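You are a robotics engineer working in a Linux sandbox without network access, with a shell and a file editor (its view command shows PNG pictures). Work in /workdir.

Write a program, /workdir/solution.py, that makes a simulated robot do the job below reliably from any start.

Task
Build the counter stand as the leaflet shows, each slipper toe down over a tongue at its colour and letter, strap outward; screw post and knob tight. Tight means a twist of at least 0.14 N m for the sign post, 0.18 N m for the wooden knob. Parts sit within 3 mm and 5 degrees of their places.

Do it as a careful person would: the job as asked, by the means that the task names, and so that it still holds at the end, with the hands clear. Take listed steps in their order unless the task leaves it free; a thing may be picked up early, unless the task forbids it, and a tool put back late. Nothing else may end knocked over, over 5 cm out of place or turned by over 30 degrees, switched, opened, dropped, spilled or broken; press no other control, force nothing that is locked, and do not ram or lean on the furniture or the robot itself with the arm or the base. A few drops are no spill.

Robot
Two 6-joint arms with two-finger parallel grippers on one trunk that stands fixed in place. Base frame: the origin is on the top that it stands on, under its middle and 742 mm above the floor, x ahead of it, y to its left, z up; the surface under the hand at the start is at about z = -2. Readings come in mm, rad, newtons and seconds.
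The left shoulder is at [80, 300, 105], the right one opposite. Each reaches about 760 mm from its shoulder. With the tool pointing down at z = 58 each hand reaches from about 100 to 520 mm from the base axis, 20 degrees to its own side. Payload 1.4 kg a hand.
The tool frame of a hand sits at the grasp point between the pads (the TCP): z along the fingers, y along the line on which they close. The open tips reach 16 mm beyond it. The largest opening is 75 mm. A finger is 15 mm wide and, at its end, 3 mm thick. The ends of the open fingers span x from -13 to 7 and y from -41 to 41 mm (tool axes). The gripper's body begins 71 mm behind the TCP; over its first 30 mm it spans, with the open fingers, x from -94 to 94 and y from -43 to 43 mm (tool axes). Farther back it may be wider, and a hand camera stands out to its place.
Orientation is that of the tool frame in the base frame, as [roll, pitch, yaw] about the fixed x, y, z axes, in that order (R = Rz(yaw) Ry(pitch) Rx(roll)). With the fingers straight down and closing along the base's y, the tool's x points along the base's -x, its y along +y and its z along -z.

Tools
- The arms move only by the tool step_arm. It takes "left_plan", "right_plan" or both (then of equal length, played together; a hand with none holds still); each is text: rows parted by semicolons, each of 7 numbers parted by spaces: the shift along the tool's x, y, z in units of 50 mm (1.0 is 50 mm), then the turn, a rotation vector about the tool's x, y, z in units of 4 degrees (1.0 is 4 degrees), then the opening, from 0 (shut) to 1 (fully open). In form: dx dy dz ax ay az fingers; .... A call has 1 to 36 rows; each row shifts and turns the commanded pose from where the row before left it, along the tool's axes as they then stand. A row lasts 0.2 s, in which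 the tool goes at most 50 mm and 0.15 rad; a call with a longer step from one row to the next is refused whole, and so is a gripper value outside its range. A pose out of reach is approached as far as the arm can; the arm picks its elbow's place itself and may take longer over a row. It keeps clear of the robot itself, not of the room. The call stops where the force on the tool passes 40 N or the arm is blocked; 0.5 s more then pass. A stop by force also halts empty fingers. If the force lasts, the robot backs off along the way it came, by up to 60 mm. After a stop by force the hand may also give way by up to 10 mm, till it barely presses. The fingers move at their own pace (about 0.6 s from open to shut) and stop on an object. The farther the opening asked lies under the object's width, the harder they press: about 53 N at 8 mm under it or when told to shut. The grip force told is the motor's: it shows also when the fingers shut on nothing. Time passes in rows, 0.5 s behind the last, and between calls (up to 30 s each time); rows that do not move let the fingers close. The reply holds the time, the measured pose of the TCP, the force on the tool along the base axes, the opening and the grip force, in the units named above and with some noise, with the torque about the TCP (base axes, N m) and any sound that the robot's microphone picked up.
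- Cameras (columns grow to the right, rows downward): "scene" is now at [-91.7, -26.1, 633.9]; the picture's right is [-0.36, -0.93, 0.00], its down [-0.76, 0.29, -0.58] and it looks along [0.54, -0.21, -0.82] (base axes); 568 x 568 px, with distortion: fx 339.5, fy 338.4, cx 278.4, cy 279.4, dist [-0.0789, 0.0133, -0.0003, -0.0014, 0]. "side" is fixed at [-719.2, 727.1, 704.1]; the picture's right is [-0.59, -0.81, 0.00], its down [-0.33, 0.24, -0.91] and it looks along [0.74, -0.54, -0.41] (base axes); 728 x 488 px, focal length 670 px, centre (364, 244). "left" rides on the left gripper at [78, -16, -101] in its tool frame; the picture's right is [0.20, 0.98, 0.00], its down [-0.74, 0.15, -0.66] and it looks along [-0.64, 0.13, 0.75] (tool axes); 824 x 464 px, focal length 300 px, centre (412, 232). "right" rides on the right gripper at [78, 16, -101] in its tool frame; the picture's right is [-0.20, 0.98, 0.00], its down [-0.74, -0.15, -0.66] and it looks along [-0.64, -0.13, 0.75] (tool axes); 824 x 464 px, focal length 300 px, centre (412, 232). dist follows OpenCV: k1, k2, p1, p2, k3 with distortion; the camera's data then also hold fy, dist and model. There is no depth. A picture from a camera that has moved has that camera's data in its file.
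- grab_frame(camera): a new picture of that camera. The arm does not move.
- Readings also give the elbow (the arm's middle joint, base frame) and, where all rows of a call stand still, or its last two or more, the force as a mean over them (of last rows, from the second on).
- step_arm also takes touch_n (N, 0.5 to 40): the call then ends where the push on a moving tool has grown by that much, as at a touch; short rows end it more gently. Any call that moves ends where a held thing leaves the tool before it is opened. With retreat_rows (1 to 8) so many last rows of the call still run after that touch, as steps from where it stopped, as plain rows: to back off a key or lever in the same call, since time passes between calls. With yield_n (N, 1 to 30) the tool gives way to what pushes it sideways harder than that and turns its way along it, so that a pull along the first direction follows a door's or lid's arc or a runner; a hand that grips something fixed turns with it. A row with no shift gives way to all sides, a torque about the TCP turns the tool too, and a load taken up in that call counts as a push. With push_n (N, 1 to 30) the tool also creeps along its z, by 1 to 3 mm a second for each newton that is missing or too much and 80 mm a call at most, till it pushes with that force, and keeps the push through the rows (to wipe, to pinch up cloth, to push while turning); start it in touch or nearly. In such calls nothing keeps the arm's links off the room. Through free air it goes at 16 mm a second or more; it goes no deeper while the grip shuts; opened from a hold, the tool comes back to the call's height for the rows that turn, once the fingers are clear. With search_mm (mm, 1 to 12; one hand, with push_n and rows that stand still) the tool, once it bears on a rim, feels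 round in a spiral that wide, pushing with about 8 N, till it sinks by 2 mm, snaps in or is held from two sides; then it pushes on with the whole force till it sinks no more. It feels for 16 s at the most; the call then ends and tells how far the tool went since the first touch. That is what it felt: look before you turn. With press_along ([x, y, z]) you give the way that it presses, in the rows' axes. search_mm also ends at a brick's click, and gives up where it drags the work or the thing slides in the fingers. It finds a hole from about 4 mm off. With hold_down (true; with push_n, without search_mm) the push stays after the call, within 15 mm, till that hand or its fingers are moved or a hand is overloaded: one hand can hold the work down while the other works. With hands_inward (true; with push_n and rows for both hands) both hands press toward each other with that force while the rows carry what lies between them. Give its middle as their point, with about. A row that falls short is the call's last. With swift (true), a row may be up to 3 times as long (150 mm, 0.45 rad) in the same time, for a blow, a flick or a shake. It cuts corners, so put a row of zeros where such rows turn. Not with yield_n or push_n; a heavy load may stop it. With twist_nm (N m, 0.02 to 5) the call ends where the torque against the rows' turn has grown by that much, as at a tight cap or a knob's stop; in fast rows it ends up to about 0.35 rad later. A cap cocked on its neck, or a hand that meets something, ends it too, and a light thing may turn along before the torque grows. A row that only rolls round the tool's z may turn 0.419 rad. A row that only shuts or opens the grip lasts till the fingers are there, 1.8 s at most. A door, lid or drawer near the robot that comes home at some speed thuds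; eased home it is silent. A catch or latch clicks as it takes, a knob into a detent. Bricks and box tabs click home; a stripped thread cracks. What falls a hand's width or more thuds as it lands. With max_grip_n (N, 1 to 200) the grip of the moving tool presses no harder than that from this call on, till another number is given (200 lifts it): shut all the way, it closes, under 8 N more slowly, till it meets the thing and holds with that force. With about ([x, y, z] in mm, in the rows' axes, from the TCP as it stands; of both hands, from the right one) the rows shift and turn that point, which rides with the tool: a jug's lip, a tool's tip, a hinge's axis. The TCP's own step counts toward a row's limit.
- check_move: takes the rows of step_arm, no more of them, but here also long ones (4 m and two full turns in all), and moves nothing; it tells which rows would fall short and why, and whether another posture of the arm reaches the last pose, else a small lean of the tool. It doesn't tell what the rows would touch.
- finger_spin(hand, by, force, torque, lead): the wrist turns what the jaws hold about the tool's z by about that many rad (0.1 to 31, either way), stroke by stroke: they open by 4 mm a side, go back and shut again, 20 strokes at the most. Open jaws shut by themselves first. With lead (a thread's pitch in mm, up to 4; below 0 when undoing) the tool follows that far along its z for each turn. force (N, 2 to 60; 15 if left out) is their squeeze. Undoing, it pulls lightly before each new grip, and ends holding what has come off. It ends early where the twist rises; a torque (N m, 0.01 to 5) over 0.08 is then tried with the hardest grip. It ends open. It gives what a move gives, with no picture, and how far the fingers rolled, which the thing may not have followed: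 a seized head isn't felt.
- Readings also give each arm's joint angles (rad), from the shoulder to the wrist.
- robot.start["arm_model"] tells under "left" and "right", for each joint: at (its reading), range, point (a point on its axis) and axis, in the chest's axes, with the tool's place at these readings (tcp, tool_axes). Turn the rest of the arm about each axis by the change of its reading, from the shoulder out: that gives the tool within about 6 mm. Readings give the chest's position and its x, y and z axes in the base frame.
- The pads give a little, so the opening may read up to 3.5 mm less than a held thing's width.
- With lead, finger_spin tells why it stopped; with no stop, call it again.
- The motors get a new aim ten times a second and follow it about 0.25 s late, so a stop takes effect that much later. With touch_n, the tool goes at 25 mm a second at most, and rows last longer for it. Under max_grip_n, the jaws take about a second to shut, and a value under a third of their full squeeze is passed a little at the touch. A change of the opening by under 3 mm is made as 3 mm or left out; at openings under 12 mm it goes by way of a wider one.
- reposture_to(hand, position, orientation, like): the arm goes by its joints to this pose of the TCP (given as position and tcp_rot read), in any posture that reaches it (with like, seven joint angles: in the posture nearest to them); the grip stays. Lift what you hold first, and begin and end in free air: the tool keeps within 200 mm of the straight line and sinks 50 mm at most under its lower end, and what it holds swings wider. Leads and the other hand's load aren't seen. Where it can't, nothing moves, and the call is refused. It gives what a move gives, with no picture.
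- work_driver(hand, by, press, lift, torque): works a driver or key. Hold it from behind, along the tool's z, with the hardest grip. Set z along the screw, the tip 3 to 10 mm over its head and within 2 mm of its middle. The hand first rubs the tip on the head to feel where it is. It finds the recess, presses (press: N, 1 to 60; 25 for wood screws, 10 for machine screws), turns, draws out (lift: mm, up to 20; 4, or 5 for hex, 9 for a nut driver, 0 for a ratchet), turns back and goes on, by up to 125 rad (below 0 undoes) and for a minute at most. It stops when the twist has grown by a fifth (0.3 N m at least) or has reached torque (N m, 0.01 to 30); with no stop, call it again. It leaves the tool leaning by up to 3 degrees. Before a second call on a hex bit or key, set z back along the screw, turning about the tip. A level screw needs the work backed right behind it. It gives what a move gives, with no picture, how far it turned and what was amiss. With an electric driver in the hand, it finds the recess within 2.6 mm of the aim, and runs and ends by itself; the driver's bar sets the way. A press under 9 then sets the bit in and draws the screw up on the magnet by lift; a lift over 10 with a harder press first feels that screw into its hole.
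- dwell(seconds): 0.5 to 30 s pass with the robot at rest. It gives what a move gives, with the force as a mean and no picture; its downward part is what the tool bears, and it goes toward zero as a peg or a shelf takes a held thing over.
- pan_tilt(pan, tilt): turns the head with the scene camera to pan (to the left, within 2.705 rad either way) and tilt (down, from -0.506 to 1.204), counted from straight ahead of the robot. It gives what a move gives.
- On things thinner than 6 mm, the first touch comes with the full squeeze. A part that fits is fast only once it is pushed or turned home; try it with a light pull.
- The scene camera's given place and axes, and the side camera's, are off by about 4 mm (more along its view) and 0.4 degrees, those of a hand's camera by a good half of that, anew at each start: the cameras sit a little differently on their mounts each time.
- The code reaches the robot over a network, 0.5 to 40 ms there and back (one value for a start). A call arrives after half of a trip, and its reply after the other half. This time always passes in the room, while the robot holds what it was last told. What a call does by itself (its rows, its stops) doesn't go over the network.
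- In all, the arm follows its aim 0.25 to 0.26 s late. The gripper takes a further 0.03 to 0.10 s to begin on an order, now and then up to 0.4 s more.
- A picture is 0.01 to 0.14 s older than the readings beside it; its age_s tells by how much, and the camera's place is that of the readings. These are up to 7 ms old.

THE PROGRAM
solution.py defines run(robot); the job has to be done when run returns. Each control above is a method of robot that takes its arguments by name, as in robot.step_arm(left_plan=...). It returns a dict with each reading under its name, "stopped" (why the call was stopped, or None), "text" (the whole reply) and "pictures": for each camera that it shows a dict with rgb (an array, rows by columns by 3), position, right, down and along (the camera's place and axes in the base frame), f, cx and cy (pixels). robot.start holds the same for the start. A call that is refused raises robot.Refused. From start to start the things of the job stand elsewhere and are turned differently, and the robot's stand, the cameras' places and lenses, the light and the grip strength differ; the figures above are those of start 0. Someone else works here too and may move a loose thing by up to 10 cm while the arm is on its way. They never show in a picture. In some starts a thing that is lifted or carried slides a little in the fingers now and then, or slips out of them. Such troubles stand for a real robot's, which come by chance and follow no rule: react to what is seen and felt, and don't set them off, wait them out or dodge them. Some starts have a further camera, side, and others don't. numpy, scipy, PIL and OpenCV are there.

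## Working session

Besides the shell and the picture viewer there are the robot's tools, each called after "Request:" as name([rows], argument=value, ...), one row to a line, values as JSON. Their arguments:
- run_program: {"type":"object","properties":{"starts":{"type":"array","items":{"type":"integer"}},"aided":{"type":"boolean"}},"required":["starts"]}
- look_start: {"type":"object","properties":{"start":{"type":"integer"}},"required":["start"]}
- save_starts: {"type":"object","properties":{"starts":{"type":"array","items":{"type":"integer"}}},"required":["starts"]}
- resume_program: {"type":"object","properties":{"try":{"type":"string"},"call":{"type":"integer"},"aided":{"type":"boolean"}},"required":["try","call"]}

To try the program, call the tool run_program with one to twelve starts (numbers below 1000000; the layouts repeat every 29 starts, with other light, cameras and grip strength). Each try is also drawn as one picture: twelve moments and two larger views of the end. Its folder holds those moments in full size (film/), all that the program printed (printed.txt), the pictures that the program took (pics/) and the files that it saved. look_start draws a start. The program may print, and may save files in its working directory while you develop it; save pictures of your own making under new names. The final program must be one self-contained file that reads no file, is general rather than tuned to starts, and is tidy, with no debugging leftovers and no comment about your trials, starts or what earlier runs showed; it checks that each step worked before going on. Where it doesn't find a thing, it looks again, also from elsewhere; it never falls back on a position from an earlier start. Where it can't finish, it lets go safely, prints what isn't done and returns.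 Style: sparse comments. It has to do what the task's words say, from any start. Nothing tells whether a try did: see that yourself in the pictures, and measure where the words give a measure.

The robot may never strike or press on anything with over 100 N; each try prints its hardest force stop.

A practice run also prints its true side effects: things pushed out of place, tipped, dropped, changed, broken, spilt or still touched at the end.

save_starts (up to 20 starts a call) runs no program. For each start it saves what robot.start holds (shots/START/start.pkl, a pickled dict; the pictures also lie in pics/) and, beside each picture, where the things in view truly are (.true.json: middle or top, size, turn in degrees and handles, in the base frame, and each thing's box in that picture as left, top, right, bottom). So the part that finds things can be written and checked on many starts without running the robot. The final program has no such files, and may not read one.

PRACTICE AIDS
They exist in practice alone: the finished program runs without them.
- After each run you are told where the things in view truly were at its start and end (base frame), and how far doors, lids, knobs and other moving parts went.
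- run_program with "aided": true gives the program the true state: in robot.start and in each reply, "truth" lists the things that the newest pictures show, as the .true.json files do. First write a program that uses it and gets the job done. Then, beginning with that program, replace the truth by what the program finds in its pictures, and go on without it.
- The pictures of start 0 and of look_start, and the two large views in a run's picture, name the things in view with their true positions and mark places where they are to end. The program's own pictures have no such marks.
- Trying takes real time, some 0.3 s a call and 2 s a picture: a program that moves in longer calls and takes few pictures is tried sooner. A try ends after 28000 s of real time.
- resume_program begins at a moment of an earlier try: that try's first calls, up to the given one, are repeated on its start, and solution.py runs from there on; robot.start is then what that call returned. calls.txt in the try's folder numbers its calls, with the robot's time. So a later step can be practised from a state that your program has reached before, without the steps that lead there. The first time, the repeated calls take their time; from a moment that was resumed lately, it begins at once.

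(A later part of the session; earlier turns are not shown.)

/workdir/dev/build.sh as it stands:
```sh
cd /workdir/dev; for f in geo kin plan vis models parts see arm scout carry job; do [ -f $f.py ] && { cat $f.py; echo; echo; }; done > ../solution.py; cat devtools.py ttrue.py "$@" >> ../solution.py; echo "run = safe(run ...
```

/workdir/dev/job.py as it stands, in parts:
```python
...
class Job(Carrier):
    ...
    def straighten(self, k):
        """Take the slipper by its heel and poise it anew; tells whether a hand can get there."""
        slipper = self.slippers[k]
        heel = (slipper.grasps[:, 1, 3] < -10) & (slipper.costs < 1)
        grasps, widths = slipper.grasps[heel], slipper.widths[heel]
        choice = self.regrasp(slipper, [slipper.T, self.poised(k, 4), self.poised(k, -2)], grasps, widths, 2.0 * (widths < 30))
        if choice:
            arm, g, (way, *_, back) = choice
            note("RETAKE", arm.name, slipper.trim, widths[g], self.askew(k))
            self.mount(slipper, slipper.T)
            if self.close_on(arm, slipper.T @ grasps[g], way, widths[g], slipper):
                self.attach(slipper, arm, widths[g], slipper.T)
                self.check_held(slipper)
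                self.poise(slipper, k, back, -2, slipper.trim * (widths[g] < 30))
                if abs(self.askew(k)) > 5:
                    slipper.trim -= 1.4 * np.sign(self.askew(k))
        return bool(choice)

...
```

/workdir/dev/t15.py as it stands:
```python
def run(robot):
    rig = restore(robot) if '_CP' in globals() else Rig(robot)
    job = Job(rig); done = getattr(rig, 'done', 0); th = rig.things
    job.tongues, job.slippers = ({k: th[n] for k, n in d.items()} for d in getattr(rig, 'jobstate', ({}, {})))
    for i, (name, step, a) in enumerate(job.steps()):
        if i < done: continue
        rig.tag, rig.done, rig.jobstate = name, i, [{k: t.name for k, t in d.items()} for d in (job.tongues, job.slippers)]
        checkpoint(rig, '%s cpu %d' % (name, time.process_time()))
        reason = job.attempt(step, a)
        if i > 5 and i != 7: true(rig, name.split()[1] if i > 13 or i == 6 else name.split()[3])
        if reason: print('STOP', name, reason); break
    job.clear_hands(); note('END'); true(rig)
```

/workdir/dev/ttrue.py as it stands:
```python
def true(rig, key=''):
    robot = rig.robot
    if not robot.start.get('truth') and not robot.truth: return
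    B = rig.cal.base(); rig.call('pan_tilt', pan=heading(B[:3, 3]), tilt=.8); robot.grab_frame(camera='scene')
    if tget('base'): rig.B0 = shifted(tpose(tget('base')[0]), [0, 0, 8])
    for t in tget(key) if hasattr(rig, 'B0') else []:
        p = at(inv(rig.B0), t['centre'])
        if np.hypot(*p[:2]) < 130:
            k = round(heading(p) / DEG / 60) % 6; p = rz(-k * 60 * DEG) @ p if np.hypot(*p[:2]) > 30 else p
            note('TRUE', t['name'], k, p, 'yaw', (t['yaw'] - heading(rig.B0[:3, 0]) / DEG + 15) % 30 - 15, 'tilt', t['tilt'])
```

```bash
cd /workdir/dev; sed -i 's/slipper.trim \* (widths\[g\] < 30))/slipper.trim)/' job.py; sh build.sh t15.py
```

```text
(no output)
```

Request:
run_program(starts=[217,203,205,206,207,208,209,211,212,213,215,216])

```text
start 217: the program ran to its end; ended at 2124 s after 1057 calls; force stops 0; side effects: none; picture: runs/054_start217/film.png
truly, at the start (base frame, mm): stand base middle [369.0, -143.0, 16.0], turned -16.0 degrees; small orange right-foot slipper middle [316.0, -515.0, 20.0], turned -5.0 degrees; small orange left-foot slipper middle [512.0, 229.0, 20.0], turned 176.0 degrees; small purple right-foot slipper middle [280.0, 219.0, 20.0], turned -171.0 degrees; small purple left-foot slipper middle [462.0, -634.0, 20.0], turned 137.0 degrees; small teal right-foot slipper middle [169.0, -434.0, 20.0], turned 106.0 degrees; small teal left-foot slipper middle [407.0, 238.0, 20.0], turned 178.0 degrees; wooden tongue middle [237.0, 86.0, 62.0], turned -100.0 degrees; wooden tongue middle [270.0, 80.0, 62.0], turned -100.0 degrees; wooden tongue middle [310.0, 73.0, 62.0], turned -100.0 degrees; wooden tongue middle [355.0, 66.0, 62.0], turned -100.0 degrees; wooden tongue middle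 [394.0, 59.0, 62.0], turned -100.0 degrees; wooden tongue middle [428.0, 53.0, 62.0], turned -100.0 degrees; stand sign middle [184.0, -316.0, 21.0], turned 7.0 degrees; sign post middle [376.0, -357.0, 135.0], turned -135.0 degrees; wooden knob middle [176.0, -124.0, 10.0], turned 113.0 degrees
truly, at the end (base frame, mm): stand base middle [369.0, -143.0, 16.0], turned -16.0 degrees; small orange right-foot slipper middle [304.0, -211.0, 102.0], turned 136.0 degrees; small orange left-foot slipper middle [395.0, -234.0, 102.0], turned -166.0 degrees; small purple right-foot slipper middle [461.0, -166.0, 102.0], turned -105.0 degrees; small purple left-foot slipper middle [438.0, -78.0, 103.0], turned -45.0 degrees; small teal right-foot slipper middle [342.0, -52.0, 101.0], turned 14.0 degrees; small teal left-foot slipper middle [278.0, -116.0, 102.0], turned 74.0 degrees; wooden tongue middle [390.0, -225.0, 63.0], turned -166.0 degrees; wooden tongue middle [348.0, -61.0, 63.0], turned -166.0 degrees; wooden tongue middle [451.0, -166.0, 63.0], turned -106.0 degrees; wooden tongue middle [430.0, -84.0, 63.0], turned -46.0 degrees; wooden tongue middle [309.0, -203.0, 63.0], turned -46.0 degrees; wooden tongue middle [288.0, -120.0, 63.0], turned -106.0 degrees; stand sign middle [368.0, -143.0, 239.0], turned -20.0 degrees; sign post middle [369.0, -143.0, 149.0], turned -46.0 degrees; wooden knob middle [369.0, -143.0, 278.0], turned 153.0 degrees

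start 203: the program ran to its end; ended at 1584 s after 910 calls; force stops 0; side effects: none; picture: runs/054_start203/film.png
truly, at the start (base frame, mm): stand base middle [394.0, -194.0, 12.0], turned -82.0 degrees; small orange right-foot slipper middle [388.0, -584.0, 16.0], turned -14.0 degrees; small orange left-foot slipper middle [428.0, 163.0, 16.0], turned -172.0 degrees; small purple right-foot slipper middle [150.0, 161.0, 16.0], turned 86.0 degrees; small purple left-foot slipper middle [573.0, -595.0, 16.0], turned 173.0 degrees; small teal right-foot slipper middle [220.0, -543.0, 16.0], turned -2.0 degrees; small teal left-foot slipper middle [297.0, 160.0, 16.0], turned 177.0 degrees; wooden tongue middle [272.0, 7.0, 58.0], turned -93.0 degrees; wooden tongue middle [306.0, 5.0, 58.0], turned -93.0 degrees; wooden tongue middle [346.0, 2.0, 58.0], turned -93.0 degrees; wooden tongue middle [392.0, 0.0, 58.0], turned -93.0 degrees; wooden tongue middle [432.0, -3.0, 58.0], turned -93.0 degrees; wooden tongue middle [466.0, -5.0, 58.0], turned -93.0 degrees; stand sign middle [202.0, -306.0, 17.0], turned -88.0 degrees; sign post middle [516.0, -383.0, 131.0], turned -85.0 degrees; wooden knob middle [323.0, -389.0, 6.0], turned 174.0 degrees
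truly, at the end (base frame, mm): stand base middle [479.0, -154.0, 12.0], turned -68.0 degrees; small orange right-foot slipper middle [388.0, -584.0, 16.0], turned -14.0 degrees; small orange left-foot slipper middle [246.0, -310.0, 21.0], turned 155.0 degrees; small purple right-foot slipper middle [150.0, 161.0, 16.0], turned 86.0 degrees; small purple left-foot slipper middle [573.0, -595.0, 16.0], turned 173.0 degrees; small teal right-foot slipper middle [220.0, -543.0, 16.0], turned -2.0 degrees; small teal left-foot slipper middle [297.0, 160.0, 16.0], turned 177.0 degrees; wooden tongue middle [563.0, -165.0, 59.0], turned -98.0 degrees; wooden tongue middle [644.0, -85.0, -6.0], turned 32.0 degrees; wooden tongue middle [509.0, -227.0, 59.0], turned -158.0 degrees; wooden tongue middle [447.0, -76.0, 59.0], turned -158.0 degrees; wooden tongue middle [430.0, -216.0, 59.0], turned -38.0 degrees; wooden tongue middle [400.0, -143.0, 59.0], turned -98.0 degrees; stand sign middle [197.0, -308.0, 17.0], turned -88.0 degrees; sign post middle [516.0, -383.0, 131.0], turned -85.0 degrees; wooden knob middle [323.0, -389.0, 6.0], turned 174.0 degrees
STOP the slipper at orange L the orange slipper 1 did not stay in its place

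start 205: the program ran to its end; ended at 2275 s after 1181 calls; force stops 0; side effects: none; picture: runs/054_start205/film.png
truly, at the start (base frame, mm): stand base middle [406.0, -135.0, 13.0], turned -87.0 degrees; small orange right-foot slipper middle [540.0, -382.0, 17.0], turned 4.0 degrees; small orange left-foot slipper middle [450.0, 229.0, 17.0], turned -169.0 degrees; small purple right-foot slipper middle [265.0, 215.0, 17.0], turned -176.0 degrees; small purple left-foot slipper middle [491.0, -584.0, 17.0], turned 124.0 degrees; small teal right-foot slipper middle [326.0, -597.0, 17.0], turned -173.0 degrees; small teal left-foot slipper middle [361.0, 216.0, 17.0], turned -173.0 degrees; wooden tongue middle [196.0, 70.0, 59.0], turned -95.0 degrees; wooden tongue middle [230.0, 68.0, 59.0], turned -95.0 degrees; wooden tongue middle [270.0, 64.0, 59.0], turned -95.0 degrees; wooden tongue middle [316.0, 61.0, 59.0], turned -95.0 degrees; wooden tongue middle [356.0, 57.0, 59.0], turned -95.0 degrees; wooden tongue middle [390.0, 55.0, 59.0], turned -95.0 degrees; stand sign middle [129.0, -178.0, 18.0], turned 100.0 degrees; sign post middle [648.0, -261.0, 133.0], turned -114.0 degrees; wooden knob middle [207.0, -378.0, 7.0], turned -111.0 degrees
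truly, at the end (base frame, mm): stand base middle [406.0, -135.0, 13.0], turned -87.0 degrees; small orange right-foot slipper middle [320.0, -95.0, 100.0], turned 62.0 degrees; small orange left-foot slipper middle [325.0, -184.0, 99.0], turned 122.0 degrees; small purple right-foot slipper middle [413.0, -230.0, 99.0], turned -177.0 degrees; small purple left-foot slipper middle [489.0, -180.0, 99.0], turned -118.0 degrees; small teal right-foot slipper middle [482.0, -79.0, 99.0], turned -56.0 degrees; small teal left-foot slipper middle [403.0, -41.0, 99.0], turned 3.0 degrees; wooden tongue middle [401.0, -51.0, 60.0], turned -177.0 degrees; wooden tongue middle [410.0, -220.0, 60.0], turned -177.0 degrees; wooden tongue middle [476.0, -89.0, 60.0], turned -57.0 degrees; wooden tongue middle [481.0, -174.0, 60.0], turned -117.0 degrees; wooden tongue middle [335.0, -182.0, 60.0], turned -57.0 degrees; wooden tongue middle [330.0, -97.0, 60.0], turned -117.0 degrees; stand sign middle [406.0, -136.0, 236.0], turned 93.0 degrees; sign post middle [406.0, -135.0, 147.0], turned -36.0 degrees; wooden knob middle [406.0, -135.0, 275.0], turned -112.0 degrees

start 206: the program ran to its end; ended at 1768 s after 890 calls; force stops 0; side effects: none; picture: runs/054_start206/film.png
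truly, at the start (base frame, mm): stand base middle [366.0, -195.0, 15.0], turned 89.0 degrees; small orange right-foot slipper middle [363.0, -592.0, 19.0], turned 13.0 degrees; small orange left-foot slipper middle [423.0, 191.0, 19.0], turned -173.0 degrees; small purple right-foot slipper middle [177.0, 185.0, 19.0], turned 176.0 degrees; small purple left-foot slipper middle [581.0, -572.0, 19.0], turned 176.0 degrees; small teal right-foot slipper middle [116.0, -543.0, 19.0], turned -122.0 degrees; small teal left-foot slipper middle [311.0, 170.0, 19.0], turned -163.0 degrees; wooden tongue middle [151.0, -21.0, 61.0], turned -79.0 degrees; wooden tongue middle [184.0, -14.0, 61.0], turned -79.0 degrees; wooden tongue middle [223.0, -6.0, 61.0], turned -79.0 degrees; wooden tongue middle [268.0, 3.0, 61.0], turned -79.0 degrees; wooden tongue middle [308.0, 11.0, 61.0], turned -79.0 degrees; wooden tongue middle [341.0, 18.0, 61.0], turned -79.0 degrees; stand sign middle [343.0, -424.0, 20.0], turned -25.0 degrees; sign post middle [479.0, -396.0, 135.0], turned -80.0 degrees; wooden knob middle [554.0, -371.0, 9.0], turned 130.0 degrees
truly, at the end (base frame, mm): stand base middle [366.0, -195.0, 15.0], turned 89.0 degrees; small orange right-foot slipper middle [448.0, -243.0, 101.0], turned -120.0 degrees; small orange left-foot slipper middle [452.0, -154.0, 101.0], turned -63.0 degrees; small purple right-foot slipper middle [368.0, -100.0, 101.0], turned -1.0 degrees; small purple left-foot slipper middle [289.0, -140.0, 101.0], turned 57.0 degrees; small teal right-foot slipper middle [284.0, -241.0, 101.0], turned 120.0 degrees; small teal left-foot slipper middle [362.0, -289.0, 101.0], turned 177.0 degrees; wooden tongue middle [368.0, -110.0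, 62.0], turned 179.0 degrees; wooden tongue middle [364.0, -279.0, 62.0], turned 179.0 degrees; wooden tongue middle [439.0, -238.0, 62.0], turned -121.0 degrees; wooden tongue middle [441.0, -154.0, 62.0], turned -61.0 degrees; wooden tongue middle [292.0, -235.0, 62.0], turned -61.0 degrees; wooden tongue middle [294.0, -150.0, 62.0], turned -121.0 degrees; stand sign middle [366.0, -195.0, 238.0], turned 90.0 degrees; sign post middle [366.0, -195.0, 149.0], turned 11.0 degrees; wooden knob middle [366.0, -195.0, 277.0], turned 152.0 degrees

start 207: the program ran to its end; ended at 1989 s after 1001 calls; force stops 0; side effects: none; picture: runs/054_start207/film.png
truly, at the start (base frame, mm): stand base middle [360.0, -126.0, 18.0], turned -92.0 degrees; small orange right-foot slipper middle [369.0, -488.0, 22.0], turned -166.0 degrees; small orange left-foot slipper middle [479.0, 260.0, 22.0], turned -179.0 degrees; small purple right-foot slipper middle [260.0, 289.0, 22.0], turned -146.0 degrees; small purple left-foot slipper middle [550.0, -400.0, 22.0], turned -45.0 degrees; small teal right-foot slipper middle [199.0, -435.0, 22.0], turned -92.0 degrees; small teal left-foot slipper middle [387.0, 245.0, 22.0], turned 176.0 degrees; wooden tongue middle [265.0, 78.0, 65.0], turned -87.0 degrees; wooden tongue middle [299.0, 80.0, 65.0], turned -87.0 degrees; wooden tongue middle [339.0, 82.0, 65.0], turned -87.0 degrees; wooden tongue middle [385.0, 84.0, 65.0], turned -87.0 degrees; wooden tongue middle [425.0, 86.0, 65.0], turned -87.0 degrees; wooden tongue middle [459.0, 88.0, 65.0], turned -87.0 degrees; stand sign middle [162.0, -142.0, 23.0], turned -37.0 degrees; sign post middle [593.0, -221.0, 138.0], turned -122.0 degrees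; wooden knob middle [390.0, -292.0, 12.0], turned 161.0 degrees
truly, at the end (base frame, mm): stand base middle [360.0, -126.0, 18.0], turned -92.0 degrees; small orange right-foot slipper middle [274.0, -85.0, 104.0], turned 59.0 degrees; small orange left-foot slipper middle [275.0, -168.0, 105.0], turned 117.0 degrees; small purple right-foot slipper middle [362.0, -221.0, 104.0], turned 179.0 degrees; small purple left-foot slipper middle [439.0, -178.0, 104.0], turned -122.0 degrees; small teal right-foot slipper middle [442.0, -79.0, 104.0], turned -62.0 degrees; small teal left-foot slipper middle [366.0, -32.0, 104.0], turned -2.0 degrees; wooden tongue middle [435.0, -86.0, 66.0], turned -62.0 degrees; wooden tongue middle [432.0, -170.0, 66.0], turned -122.0 degrees; wooden tongue middle [363.0, -41.0, 66.0], turned 178.0 degrees; wooden tongue middle [358.0, -211.0, 66.0], turned -2.0 degrees; wooden tongue middle [287.0, -83.0, 66.0], turned -122.0 degrees; wooden tongue middle [285.0, -166.0, 66.0], turned -62.0 degrees; stand sign middle [359.0, -125.0, 241.0], turned 89.0 degrees; sign post middle [360.0, -126.0, 152.0], turned -64.0 degrees; wooden knob middle [360.0, -126.0, 280.0], turned 151.0 degrees

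start 208: the program ran to its end; ended at 2130 s after 1038 calls; force stops 0; side effects: none; picture: runs/054_start208/film.png
truly, at the start (base frame, mm): stand base middle [519.0, 129.0, 14.0], turned -4.0 degrees; small orange right-foot slipper middle [320.0, -96.0, 18.0], turned -31.0 degrees; small orange left-foot slipper middle [503.0, 521.0, 18.0], turned 179.0 degrees; small purple right-foot slipper middle [265.0, 555.0, 18.0], turned -100.0 degrees; small purple left-foot slipper middle [517.0, -215.0, 18.0], turned -145.0 degrees; small teal right-foot slipper middle [93.0, -139.0, 18.0], turned 95.0 degrees; small teal left-foot slipper middle [408.0, 570.0, 18.0], turned -10.0 degrees; wooden tongue middle [195.0, 422.0, 60.0], turned -107.0 degrees; wooden tongue middle [228.0, 412.0, 60.0], turned -107.0 degrees; wooden tongue middle [266.0, 400.0, 60.0], turned -107.0 degrees; wooden tongue middle [310.0, 386.0, 60.0], turned -107.0 degrees; wooden tongue middle [348.0, 374.0, 60.0], turned -107.0 degrees; wooden tongue middle [381.0, 364.0, 60.0], turned -107.0 degrees; stand sign middle [284.0, 48.0, 19.0], turned 166.0 degrees; sign post middle [496.0, -67.0, 133.0], turned -87.0 degrees; wooden knob middle [128.0, 112.0, 8.0], turned 62.0 degrees
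truly, at the end (base frame, mm): stand base middle [518.0, 128.0, 14.0], turned -5.0 degrees; small orange right-foot slipper middle [467.0, 48.0, 100.0], turned 145.0 degrees; small orange left-foot slipper middle [556.0, 41.0, 101.0], turned -156.0 degrees; small purple right-foot slipper middle [612.0, 119.0, 100.0], turned -95.0 degrees; small purple left-foot slipper middle [573.0, 205.0, 101.0], turned -35.0 degrees; small teal right-foot slipper middle [476.0, 213.0, 100.0], turned 26.0 degrees; small teal left-foot slipper middle [423.0, 134.0, 100.0], turned 84.0 degrees; wooden tongue middle [553.0, 51.0, 61.0], turned -155.0 degrees; wooden tongue middle [481.0, 204.0, 61.0], turned -155.0 degrees; wooden tongue middle [602.0, 120.0, 61.0], turned -95.0 degrees; wooden tongue middle [567.0, 197.0, 61.0], turned 145.0 degrees; wooden tongue middle [433.0, 135.0, 61.0], turned -95.0 degrees; wooden tongue middle [469.0, 58.0, 61.0], turned 145.0 degrees; stand sign middle [517.0, 127.0, 237.0], turned -5.0 degrees; sign post middle [518.0, 128.0, 148.0], turned 45.0 degrees; wooden knob middle [518.0, 128.0, 276.0], turned -33.0 degrees

start 209: the program ran to its end; ended at 2068 s after 1032 calls; force stops 0; side effects: none; picture: runs/054_start209/film.png
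truly, at the start (base frame, mm): stand base middle [376.0, 105.0, 13.0], turned -90.0 degrees; small orange right-foot slipper middle [366.0, -208.0, 17.0], turned 2.0 degrees; small orange left-foot slipper middle [490.0, 437.0, 17.0], turned -176.0 degrees; small purple right-foot slipper middle [194.0, 447.0, 17.0], turned 89.0 degrees; small purple left-foot slipper middle [509.0, -249.0, 17.0], turned -13.0 degrees; small teal right-foot slipper middle [90.0, -116.0, 17.0], turned -83.0 degrees; small teal left-foot slipper middle [350.0, 491.0, 17.0], turned 169.0 degrees; wooden tongue middle [283.0, 288.0, 59.0], turned -90.0 degrees; wooden tongue middle [317.0, 287.0, 59.0], turned -90.0 degrees; wooden tongue middle [357.0, 287.0, 59.0], turned -90.0 degrees; wooden tongue middle [403.0, 287.0, 59.0], turned -90.0 degrees; wooden tongue middle [443.0, 287.0, 59.0], turned -90.0 degrees; wooden tongue middle [477.0, 286.0, 59.0], turned -90.0 degrees; stand sign middle [612.0, -95.0, 18.0], turned -109.0 degrees; sign post middle [581.0, 29.0, 132.0], turned -117.0 degrees; wooden knob middle [181.0, -25.0, 7.0], turned 99.0 degrees
truly, at the end (base frame, mm): stand base middle [376.0, 105.0, 13.0], turned -90.0 degrees; small orange right-foot slipper middle [293.0, 150.0, 99.0], turned 60.0 degrees; small orange left-foot slipper middle [292.0, 63.0, 99.0], turned 118.0 degrees; small purple right-foot slipper middle [379.0, 10.0, 100.0], turned 180.0 degrees; small purple left-foot slipper middle [458.0, 57.0, 99.0], turned -121.0 degrees; small teal right-foot slipper middle [460.0, 149.0, 99.0], turned -59.0 degrees; small teal left-foot slipper middle [376.0, 199.0, 99.0], turned 1.0 degrees; wooden tongue middle [450.0, 62.0, 60.0], turned -120.0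 degrees; wooden tongue middle [376.0, 20.0, 60.0], turned 180.0 degrees; wooden tongue middle [450.0, 146.0, 60.0], turned -60.0 degrees; wooden tongue middle [376.0, 190.0, 60.0], turned 180.0 degrees; wooden tongue middle [303.0, 147.0, 60.0], turned -120.0 degrees; wooden tongue middle [303.0, 63.0, 60.0], turned -60.0 degrees; stand sign middle [376.0, 105.0, 236.0], turned -90.0 degrees; sign post middle [376.0, 105.0, 146.0], turned -45.0 degrees; wooden knob middle [376.0, 105.0, 275.0], turned 157.0 degrees

start 211: the program ran to its end; ended at 2119 s after 1065 calls; force stops 0; side effects: none; picture: runs/054_start211/film.png
truly, at the start (base frame, mm): stand base middle [355.0, 122.0, 14.0], turned -84.0 degrees; small orange right-foot slipper middle [376.0, -246.0, 18.0], turned 0.0 degrees; small orange left-foot slipper middle [425.0, 537.0, 18.0], turned -179.0 degrees; small purple right-foot slipper middle [164.0, 515.0, 18.0], turned -138.0 degrees; small purple left-foot slipper middle [527.0, -200.0, 18.0], turned 25.0 degrees; small teal right-foot slipper middle [265.0, -186.0, 18.0], turned -20.0 degrees; small teal left-foot slipper middle [315.0, 523.0, 18.0], turned -174.0 degrees; wooden tongue middle [243.0, 351.0, 60.0], turned -86.0 degrees; wooden tongue middle [277.0, 353.0, 60.0], turned -86.0 degrees; wooden tongue middle [316.0, 356.0, 60.0], turned -86.0 degrees; wooden tongue middle [362.0, 359.0, 60.0], turned -86.0 degrees; wooden tongue middle [402.0, 362.0, 60.0], turned -86.0 degrees; wooden tongue middle [436.0, 364.0, 60.0], turned -86.0 degrees; stand sign middle [588.0, 184.0, 19.0], turned -21.0 degrees; sign post middle [565.0, -32.0, 134.0], turned -93.0 degrees; wooden knob middle [146.0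, 54.0, 8.0], turned -84.0 degrees
truly, at the end (base frame, mm): stand base middle [355.0, 121.0, 14.0], turned -84.0 degrees; small orange right-foot slipper middle [267.0, 158.0, 101.0], turned 66.0 degrees; small orange left-foot slipper middle [276.0, 70.0, 100.0], turned 124.0 degrees; small purple right-foot slipper middle [372.0, 28.0, 100.0], turned -173.0 degrees; small purple left-foot slipper middle [441.0, 81.0, 100.0], turned -114.0 degrees; small teal right-foot slipper middle [431.0, 178.0, 101.0], turned -54.0 degrees; small teal left-foot slipper middle [347.0, 217.0, 101.0], turned 5.0 degrees; wooden tongue middle [278.0, 156.0, 61.0], turned -114.0 degrees; wooden tongue middle [286.0, 73.0, 61.0], turned -54.0 degrees; wooden tongue middle [432.0, 86.0, 61.0], turned -114.0 degrees; wooden tongue middle [424.0, 171.0, 61.0], turned -54.0 degrees; wooden tongue middle [347.0, 206.0, 61.0], turned -174.0 degrees; wooden tongue middle [364.0, 37.0, 61.0], turned -174.0 degrees; stand sign middle [355.0, 122.0, 237.0], turned -84.0 degrees; sign post middle [355.0, 121.0, 148.0], turned -59.0 degrees; wooden knob middle [355.0, 121.0, 276.0], turned 12.0 degrees

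start 212: the program ran to its end; ended at 1933 s after 970 calls; force stops 0; side effects: none; picture: runs/054_start212/film.png
truly, at the start (base frame, mm): stand base middle [400.0, 150.0, 18.0], turned -6.0 degrees; small orange right-foot slipper middle [317.0, -100.0, 22.0], turned -6.0 degrees; small orange left-foot slipper middle [526.0, 629.0, 22.0], turned 175.0 degrees; small purple right-foot slipper middle [306.0, 643.0, 22.0], turned -20.0 degrees; small purple left-foot slipper middle [526.0, -219.0, 22.0], turned 19.0 degrees; small teal right-foot slipper middle [141.0, -118.0, 22.0], turned 101.0 degrees; small teal left-foot slipper middle [409.0, 548.0, 22.0], turned -177.0 degrees; wooden tongue middle [309.0, 399.0, 64.0], turned -110.0 degrees; wooden tongue middle [341.0, 388.0, 64.0], turned -110.0 degrees; wooden tongue middle [378.0, 374.0, 64.0], turned -110.0 degrees; wooden tongue middle [422.0, 359.0, 64.0], turned -110.0 degrees; wooden tongue middle [459.0, 345.0, 64.0], turned -110.0 degrees; wooden tongue middle [491.0, 333.0, 64.0], turned -110.0 degrees; stand sign middle [178.0, 65.0, 23.0], turned -23.0 degrees; sign post middle [579.0, 23.0, 137.0], turned -57.0 degrees; wooden knob middle [190.0, 180.0, 12.0], turned 129.0 degrees
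truly, at the end (base frame, mm): stand base middle [400.0, 150.0, 18.0], turned -6.0 degrees; small orange right-foot slipper middle [347.0, 71.0, 105.0], turned 144.0 degrees; small orange left-foot slipper middle [441.0, 65.0, 104.0], turned -157.0 degrees; small purple right-foot slipper middle [495.0, 144.0, 104.0], turned -95.0 degrees; small purple left-foot slipper middle [457.0, 226.0, 104.0], turned -36.0 degrees; small teal right-foot slipper middle [361.0, 236.0, 104.0], turned 25.0 degrees; small teal left-foot slipper middle [305.0, 160.0, 104.0], turned 84.0 degrees; wooden tongue middle [485.0, 142.0, 65.0], turned -96.0 degrees; wooden tongue middle [450.0, 219.0, 65.0], turned 144.0 degrees; wooden tongue middle [435.0, 73.0, 65.0], turned -156.0 degrees; wooden tongue middle [366.0, 228.0, 65.0], turned -156.0 degrees; wooden tongue middle [316.0, 158.0, 65.0], turned -96.0 degrees; wooden tongue middle [350.0, 82.0, 65.0], turned -36.0 degrees; stand sign middle [401.0, 150.0, 241.0], turned -10.0 degrees; sign post middle [400.0, 150.0, 151.0], turned -7.0 degrees; wooden knob middle [400.0, 150.0, 280.0], turned -169.0 degrees

start 213: the program ran to its end; ended at 2153 s after 1073 calls; force stops 0; side effects: none; picture: runs/054_start213/film.png
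truly, at the start (base frame, mm): stand base middle [551.0, -207.0, 12.0], turned 7.0 degrees; small orange right-foot slipper middle [373.0, -504.0, 16.0], turned 16.0 degrees; small orange left-foot slipper middle [445.0, 118.0, 16.0], turned -178.0 degrees; small purple right-foot slipper middle [183.0, 143.0, 16.0], turned 13.0 degrees; small purple left-foot slipper middle [608.0, -578.0, 16.0], turned 98.0 degrees; small teal right-foot slipper middle [170.0, -653.0, 16.0], turned 46.0 degrees; small teal left-foot slipper middle [324.0, 134.0, 16.0], turned -173.0 degrees; wooden tongue middle [173.0, -116.0, 58.0], turned -74.0 degrees; wooden tongue middle [205.0, -107.0, 58.0], turned -74.0 degrees; wooden tongue middle [244.0, -95.0, 58.0], turned -74.0 degrees; wooden tongue middle [288.0, -82.0, 58.0], turned -74.0 degrees; wooden tongue middle [326.0, -71.0, 58.0], turned -74.0 degrees; wooden tongue middle [359.0, -61.0, 58.0], turned -74.0 degrees; stand sign middle [253.0, -234.0, 17.0], turned -140.0 degrees; sign post middle [579.0, -414.0, 131.0], turned -73.0 degrees; wooden knob middle [277.0, -340.0, 6.0], turned 154.0 degrees
truly, at the end (base frame, mm): stand base middle [551.0, -207.0, 12.0], turned 7.0 degrees; small orange right-foot slipper middle [513.0, -294.0, 99.0], turned 157.0 degrees; small orange left-foot slipper middle [612.0, -279.0, 98.0], turned -144.0 degrees; small purple right-foot slipper middle [646.0, -205.0, 97.0], turned -82.0 degrees; small purple left-foot slipper middle [591.0, -123.0, 100.0], turned -23.0 degrees; small teal right-foot slipper middle [488.0, -137.0, 97.0], turned 39.0 degrees; small teal left-foot slipper middle [457.0, -213.0, 98.0], turned 96.0 degrees; wooden tongue middle [635.0, -198.0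, 59.0], turned -83.0 degrees; wooden tongue middle [584.0, -129.0, 59.0], turned 157.0 degrees; wooden tongue middle [603.0, -274.0, 59.0], turned -143.0 degrees; wooden tongue middle [517.0, -285.0, 59.0], turned 157.0 degrees; wooden tongue middle [500.0, -140.0, 59.0], turned -143.0 degrees; wooden tongue middle [467.0, -216.0, 59.0], turned -83.0 degrees; stand sign middle [551.0, -206.0, 235.0], turned -173.0 degrees; sign post middle [551.0, -207.0, 145.0], turned 10.0 degrees; wooden knob middle [551.0, -207.0, 274.0], turned 93.0 degrees
The slipper at purple R still leans.

start 215: the program ran to its end; ended at 2266 s after 1164 calls; force stops 0; side effects: none; picture: runs/054_start215/film.png
truly, at the start (base frame, mm): stand base middle [396.0, -236.0, 10.0], turned -92.0 degrees; small orange right-foot slipper middle [333.0, -615.0, 14.0], turned 7.0 degrees; small orange left-foot slipper middle [488.0, 162.0, 14.0], turned 173.0 degrees; small purple right-foot slipper middle [130.0, 123.0, 14.0], turned 36.0 degrees; small purple left-foot slipper middle [562.0, -507.0, 14.0], turned -24.0 degrees; small teal right-foot slipper middle [183.0, -602.0, 14.0], turned 50.0 degrees; small teal left-foot slipper middle [317.0, 115.0, 14.0], turned 178.0 degrees; wooden tongue middle [281.0, -12.0, 56.0], turned -97.0 degrees; wooden tongue middle [315.0, -16.0, 56.0], turned -97.0 degrees; wooden tongue middle [355.0, -21.0, 56.0], turned -97.0 degrees; wooden tongue middle [400.0, -26.0, 56.0], turned -97.0 degrees; wooden tongue middle [440.0, -30.0, 56.0], turned -97.0 degrees; wooden tongue middle [474.0, -34.0, 56.0], turned -97.0 degrees; stand sign middle [324.0, -426.0, 15.0], turned -162.0 degrees; sign post middle [455.0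, -417.0, 130.0], turned -99.0 degrees; wooden knob middle [152.0, -406.0, 4.0], turned -66.0 degrees
truly, at the end (base frame, mm): stand base middle [396.0, -236.0, 10.0], turned -92.0 degrees; small orange right-foot slipper middle [313.0, -189.0, 97.0], turned 58.0 degrees; small orange left-foot slipper middle [310.0, -276.0, 97.0], turned 117.0 degrees; small purple right-foot slipper middle [393.0, -331.0, 96.0], turned 178.0 degrees; small purple left-foot slipper middle [476.0, -285.0, 96.0], turned -120.0 degrees; small teal right-foot slipper middle [479.0, -190.0, 96.0], turned -63.0 degrees; small teal left-foot slipper middle [400.0, -141.0, 96.0], turned -3.0 degrees; wooden tongue middle [468.0, -280.0, 57.0], turned -122.0 degrees; wooden tongue middle [400.0, -151.0, 57.0], turned 178.0 degrees; wooden tongue middle [471.0, -197.0, 57.0], turned -62.0 degrees; wooden tongue middle [392.0, -320.0, 57.0], turned 178.0 degrees; wooden tongue middle [324.0, -191.0, 57.0], turned -122.0 degrees; wooden tongue middle [321.0, -275.0, 57.0], turned -62.0 degrees; stand sign middle [397.0, -236.0, 233.0], turned -92.0 degrees; sign post middle [396.0, -236.0, 144.0], turned -41.0 degrees; wooden knob middle [396.0, -236.0, 272.0], turned -158.0 degrees

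start 216: the program ran to its end; ended at 2249 s after 1151 calls; force stops 0; side effects: none; picture: runs/054_start216/film.png
truly, at the start (base frame, mm): stand base middle [370.0, 180.0, 13.0], turned -97.0 degrees; small orange right-foot slipper middle [371.0, -195.0, 17.0], turned -9.0 degrees; small orange left-foot slipper middle [471.0, 594.0, 17.0], turned 177.0 degrees; small purple right-foot slipper middle [157.0, 617.0, 17.0], turned -110.0 degrees; small purple left-foot slipper middle [510.0, -179.0, 17.0], turned -29.0 degrees; small teal right-foot slipper middle [212.0, -186.0, 17.0], turned -124.0 degrees; small teal left-foot slipper middle [339.0, 578.0, 17.0], turned 162.0 degrees; wooden tongue middle [281.0, 378.0, 59.0], turned -76.0 degrees; wooden tongue middle [314.0, 386.0, 59.0], turned -76.0 degrees; wooden tongue middle [353.0, 396.0, 59.0], turned -76.0 degrees; wooden tongue middle [397.0, 407.0, 59.0], turned -76.0 degrees; wooden tongue middle [436.0, 416.0, 59.0], turned -76.0 degrees; wooden tongue middle [469.0, 425.0, 59.0], turned -76.0 degrees; stand sign middle [623.0, 139.0, 18.0], turned 90.0 degrees; sign post middle [483.0, -22.0, 133.0], turned -126.0 degrees; wooden knob middle [127.0, 45.0, 7.0], turned -78.0 degrees
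truly, at the end (base frame, mm): stand base middle [369.0, 180.0, 13.0], turned -97.0 degrees; small orange right-foot slipper middle [294.0, 237.0, 99.0], turned 54.0 degrees; small orange left-foot slipper middle [281.0, 145.0, 99.0], turned 112.0 degrees; small purple right-foot slipper middle [356.0, 86.0, 99.0], turned 174.0 degrees; small purple left-foot slipper middle [442.0, 119.0, 99.0], turned -129.0 degrees; small teal right-foot slipper middle [454.0, 223.0, 99.0], turned -66.0 degrees; small teal left-foot slipper middle [381.0, 274.0, 99.0], turned -8.0 degrees; wooden tongue middle [291.0, 147.0, 60.0], turned -67.0 degrees; wooden tongue middle [448.0, 212.0, 60.0], turned -67.0 degrees; wooden tongue middle [437.0, 128.0, 60.0], turned -127.0 degrees; wooden tongue middle [358.0, 96.0, 60.0], turned 173.0 degrees; wooden tongue middle [302.0, 231.0, 60.0], turned -127.0 degrees; stand sign middle [369.0, 179.0, 236.0], turned 84.0 degrees; sign post middle [369.0, 180.0, 147.0], turned -89.0 degrees; wooden knob middle [369.0, 180.0, 275.0], turned 39.0 degrees; blue towel middle [180.0, -616.0, 20.0], its own corners [[110.0, -547.0, -3.0], [193.0, -590.0, -1.0], [311.0, -636.0, -4.0], [162.0, -549.0, 2.0]], 22% lying open
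```

```bash
cd /workdir; grep TROUBLE runs/054*/log.txt | cut -c1-220; ls runs/054_start203; wc -l dev/*.py | tail -60
```

```text
runs/054_start203/log.txt: 469.6 TROUBLE out of the left arm's reach
runs/054_start203/log.txt: 559.9 TROUBLE the orange slipper 1 slipped out of the fingers
runs/054_start203/log.txt: 911.4 TROUBLE no way to bring the orange slipper 1 to its place
runs/054_start203/log.txt:1134.5 TROUBLE the orange slipper 1 did not stay in its place
runs/054_start203/log.txt:1281.4 TROUBLE the orange slipper 1 did not stay in its place
runs/054_start203/log.txt:1427.5 TROUBLE the orange slipper 1 did not stay in its place
runs/054_start203/log.txt:1577.5 TROUBLE the orange slipper 1 did not stay in its place
runs/054_start205/log.txt: 570.1 TROUBLE the orange slipper 2 slipped out of the fingers
runs/054_start205/log.txt: 639.9 TROUBLE no clear way for the right arm
runs/054_start205/log.txt: 697.6 TROUBLE no clear way for the left arm
runs/054_start205/log.txt: 703.8 TROUBLE no clear way for the left arm
runs/054_start205/log.txt:1755.0 TROUBLE the sign is not square to its place
runs/054_start215/log.txt: 609.9 TROUBLE no clear way for the right arm
runs/054_start215/log.txt:1579.4 TROUBLE the sign is not square to its place
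runs/054_start216/log.txt:1224.5 TROUBLE the teal slipper 2 is not in the hand as expected
runs/054_start216/log.txt:1243.4 TROUBLE the teal slipper 2 is not in the hand as expected
runs/054_start216/log.txt:1262.7 TROUBLE the teal slipper 2 is not in the hand as expected
runs/054_start216/log.txt:1281.1 TROUBLE the teal slipper 2 is not in the hand as expected
runs/054_start216/log.txt:1299.8 TROUBLE the teal slipper 2 is not in the hand as expected
runs/054_start216/log.txt:1814.3 TROUBLE the sign is not square to its place
calls.txt
cp0.pkl
cp123.pkl
cp155.pkl
cp186.pkl
cp215.pkl
cp246.pkl
cp268.pkl
cp285.pkl
cp319.pkl
cp526.pkl
cp649.pkl
cp735.pkl
cp821.pkl
cp908.pkl
cp92.pkl
film
film.png
log.txt
pics
printed.txt
sends.pkl
solution.py
views
    28 dev/f11.py
    59 dev/f2.py
     6 dev/f3.py
    14 dev/f4.py
    20 dev/f5.py
    10 dev/f6.py
    20 dev/f7.py
    18 dev/f8.py
    38 dev/f9.py
    10 dev/fin.py
    25 dev/fin2.py
     8 dev/fin3.py
    24 dev/final.py
    98 dev/geo.py
   598 dev/job.py
    14 dev/jog.py
    70 dev/kin.py
    13 dev/lay.py
   103 dev/lib.py
     9 dev/mkcp.py
   126 dev/models.py
    15 dev/mont.py
    27 dev/p1.py
    16 dev/p2.py
    24 dev/p3.py
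    31 dev/p4.py
   233 dev/parts.py
   162 dev/plan.py
    16 dev/q.py
    21 dev/q2.py
    26 dev/q3.py
    23 dev/s1.py
    22 dev/s2.py
    25 dev/s3.py
    25 dev/s4.py
    26 dev/s5.py
    18 dev/s6.py
    18 dev/s7.py
   277 dev/scout.py
    98 dev/see.py
    33 dev/spy.py
    28 dev/t10.py
     9 dev/t12.py
     6 dev/t13.py
     9 dev/t14.py
    12 dev/t15.py
    16 dev/t16.py
    43 dev/t17.py
    17 dev/t18.py
    32 dev/t19.py
    28 dev/t20.py
     8 dev/t21.py
    62 dev/t22.py
    10 dev/t23.py
    39 dev/tboot.py
     1 dev/tjog.py
     6 dev/tlib.py
    10 dev/ttrue.py
   164 dev/vis.py
  4261 total
```

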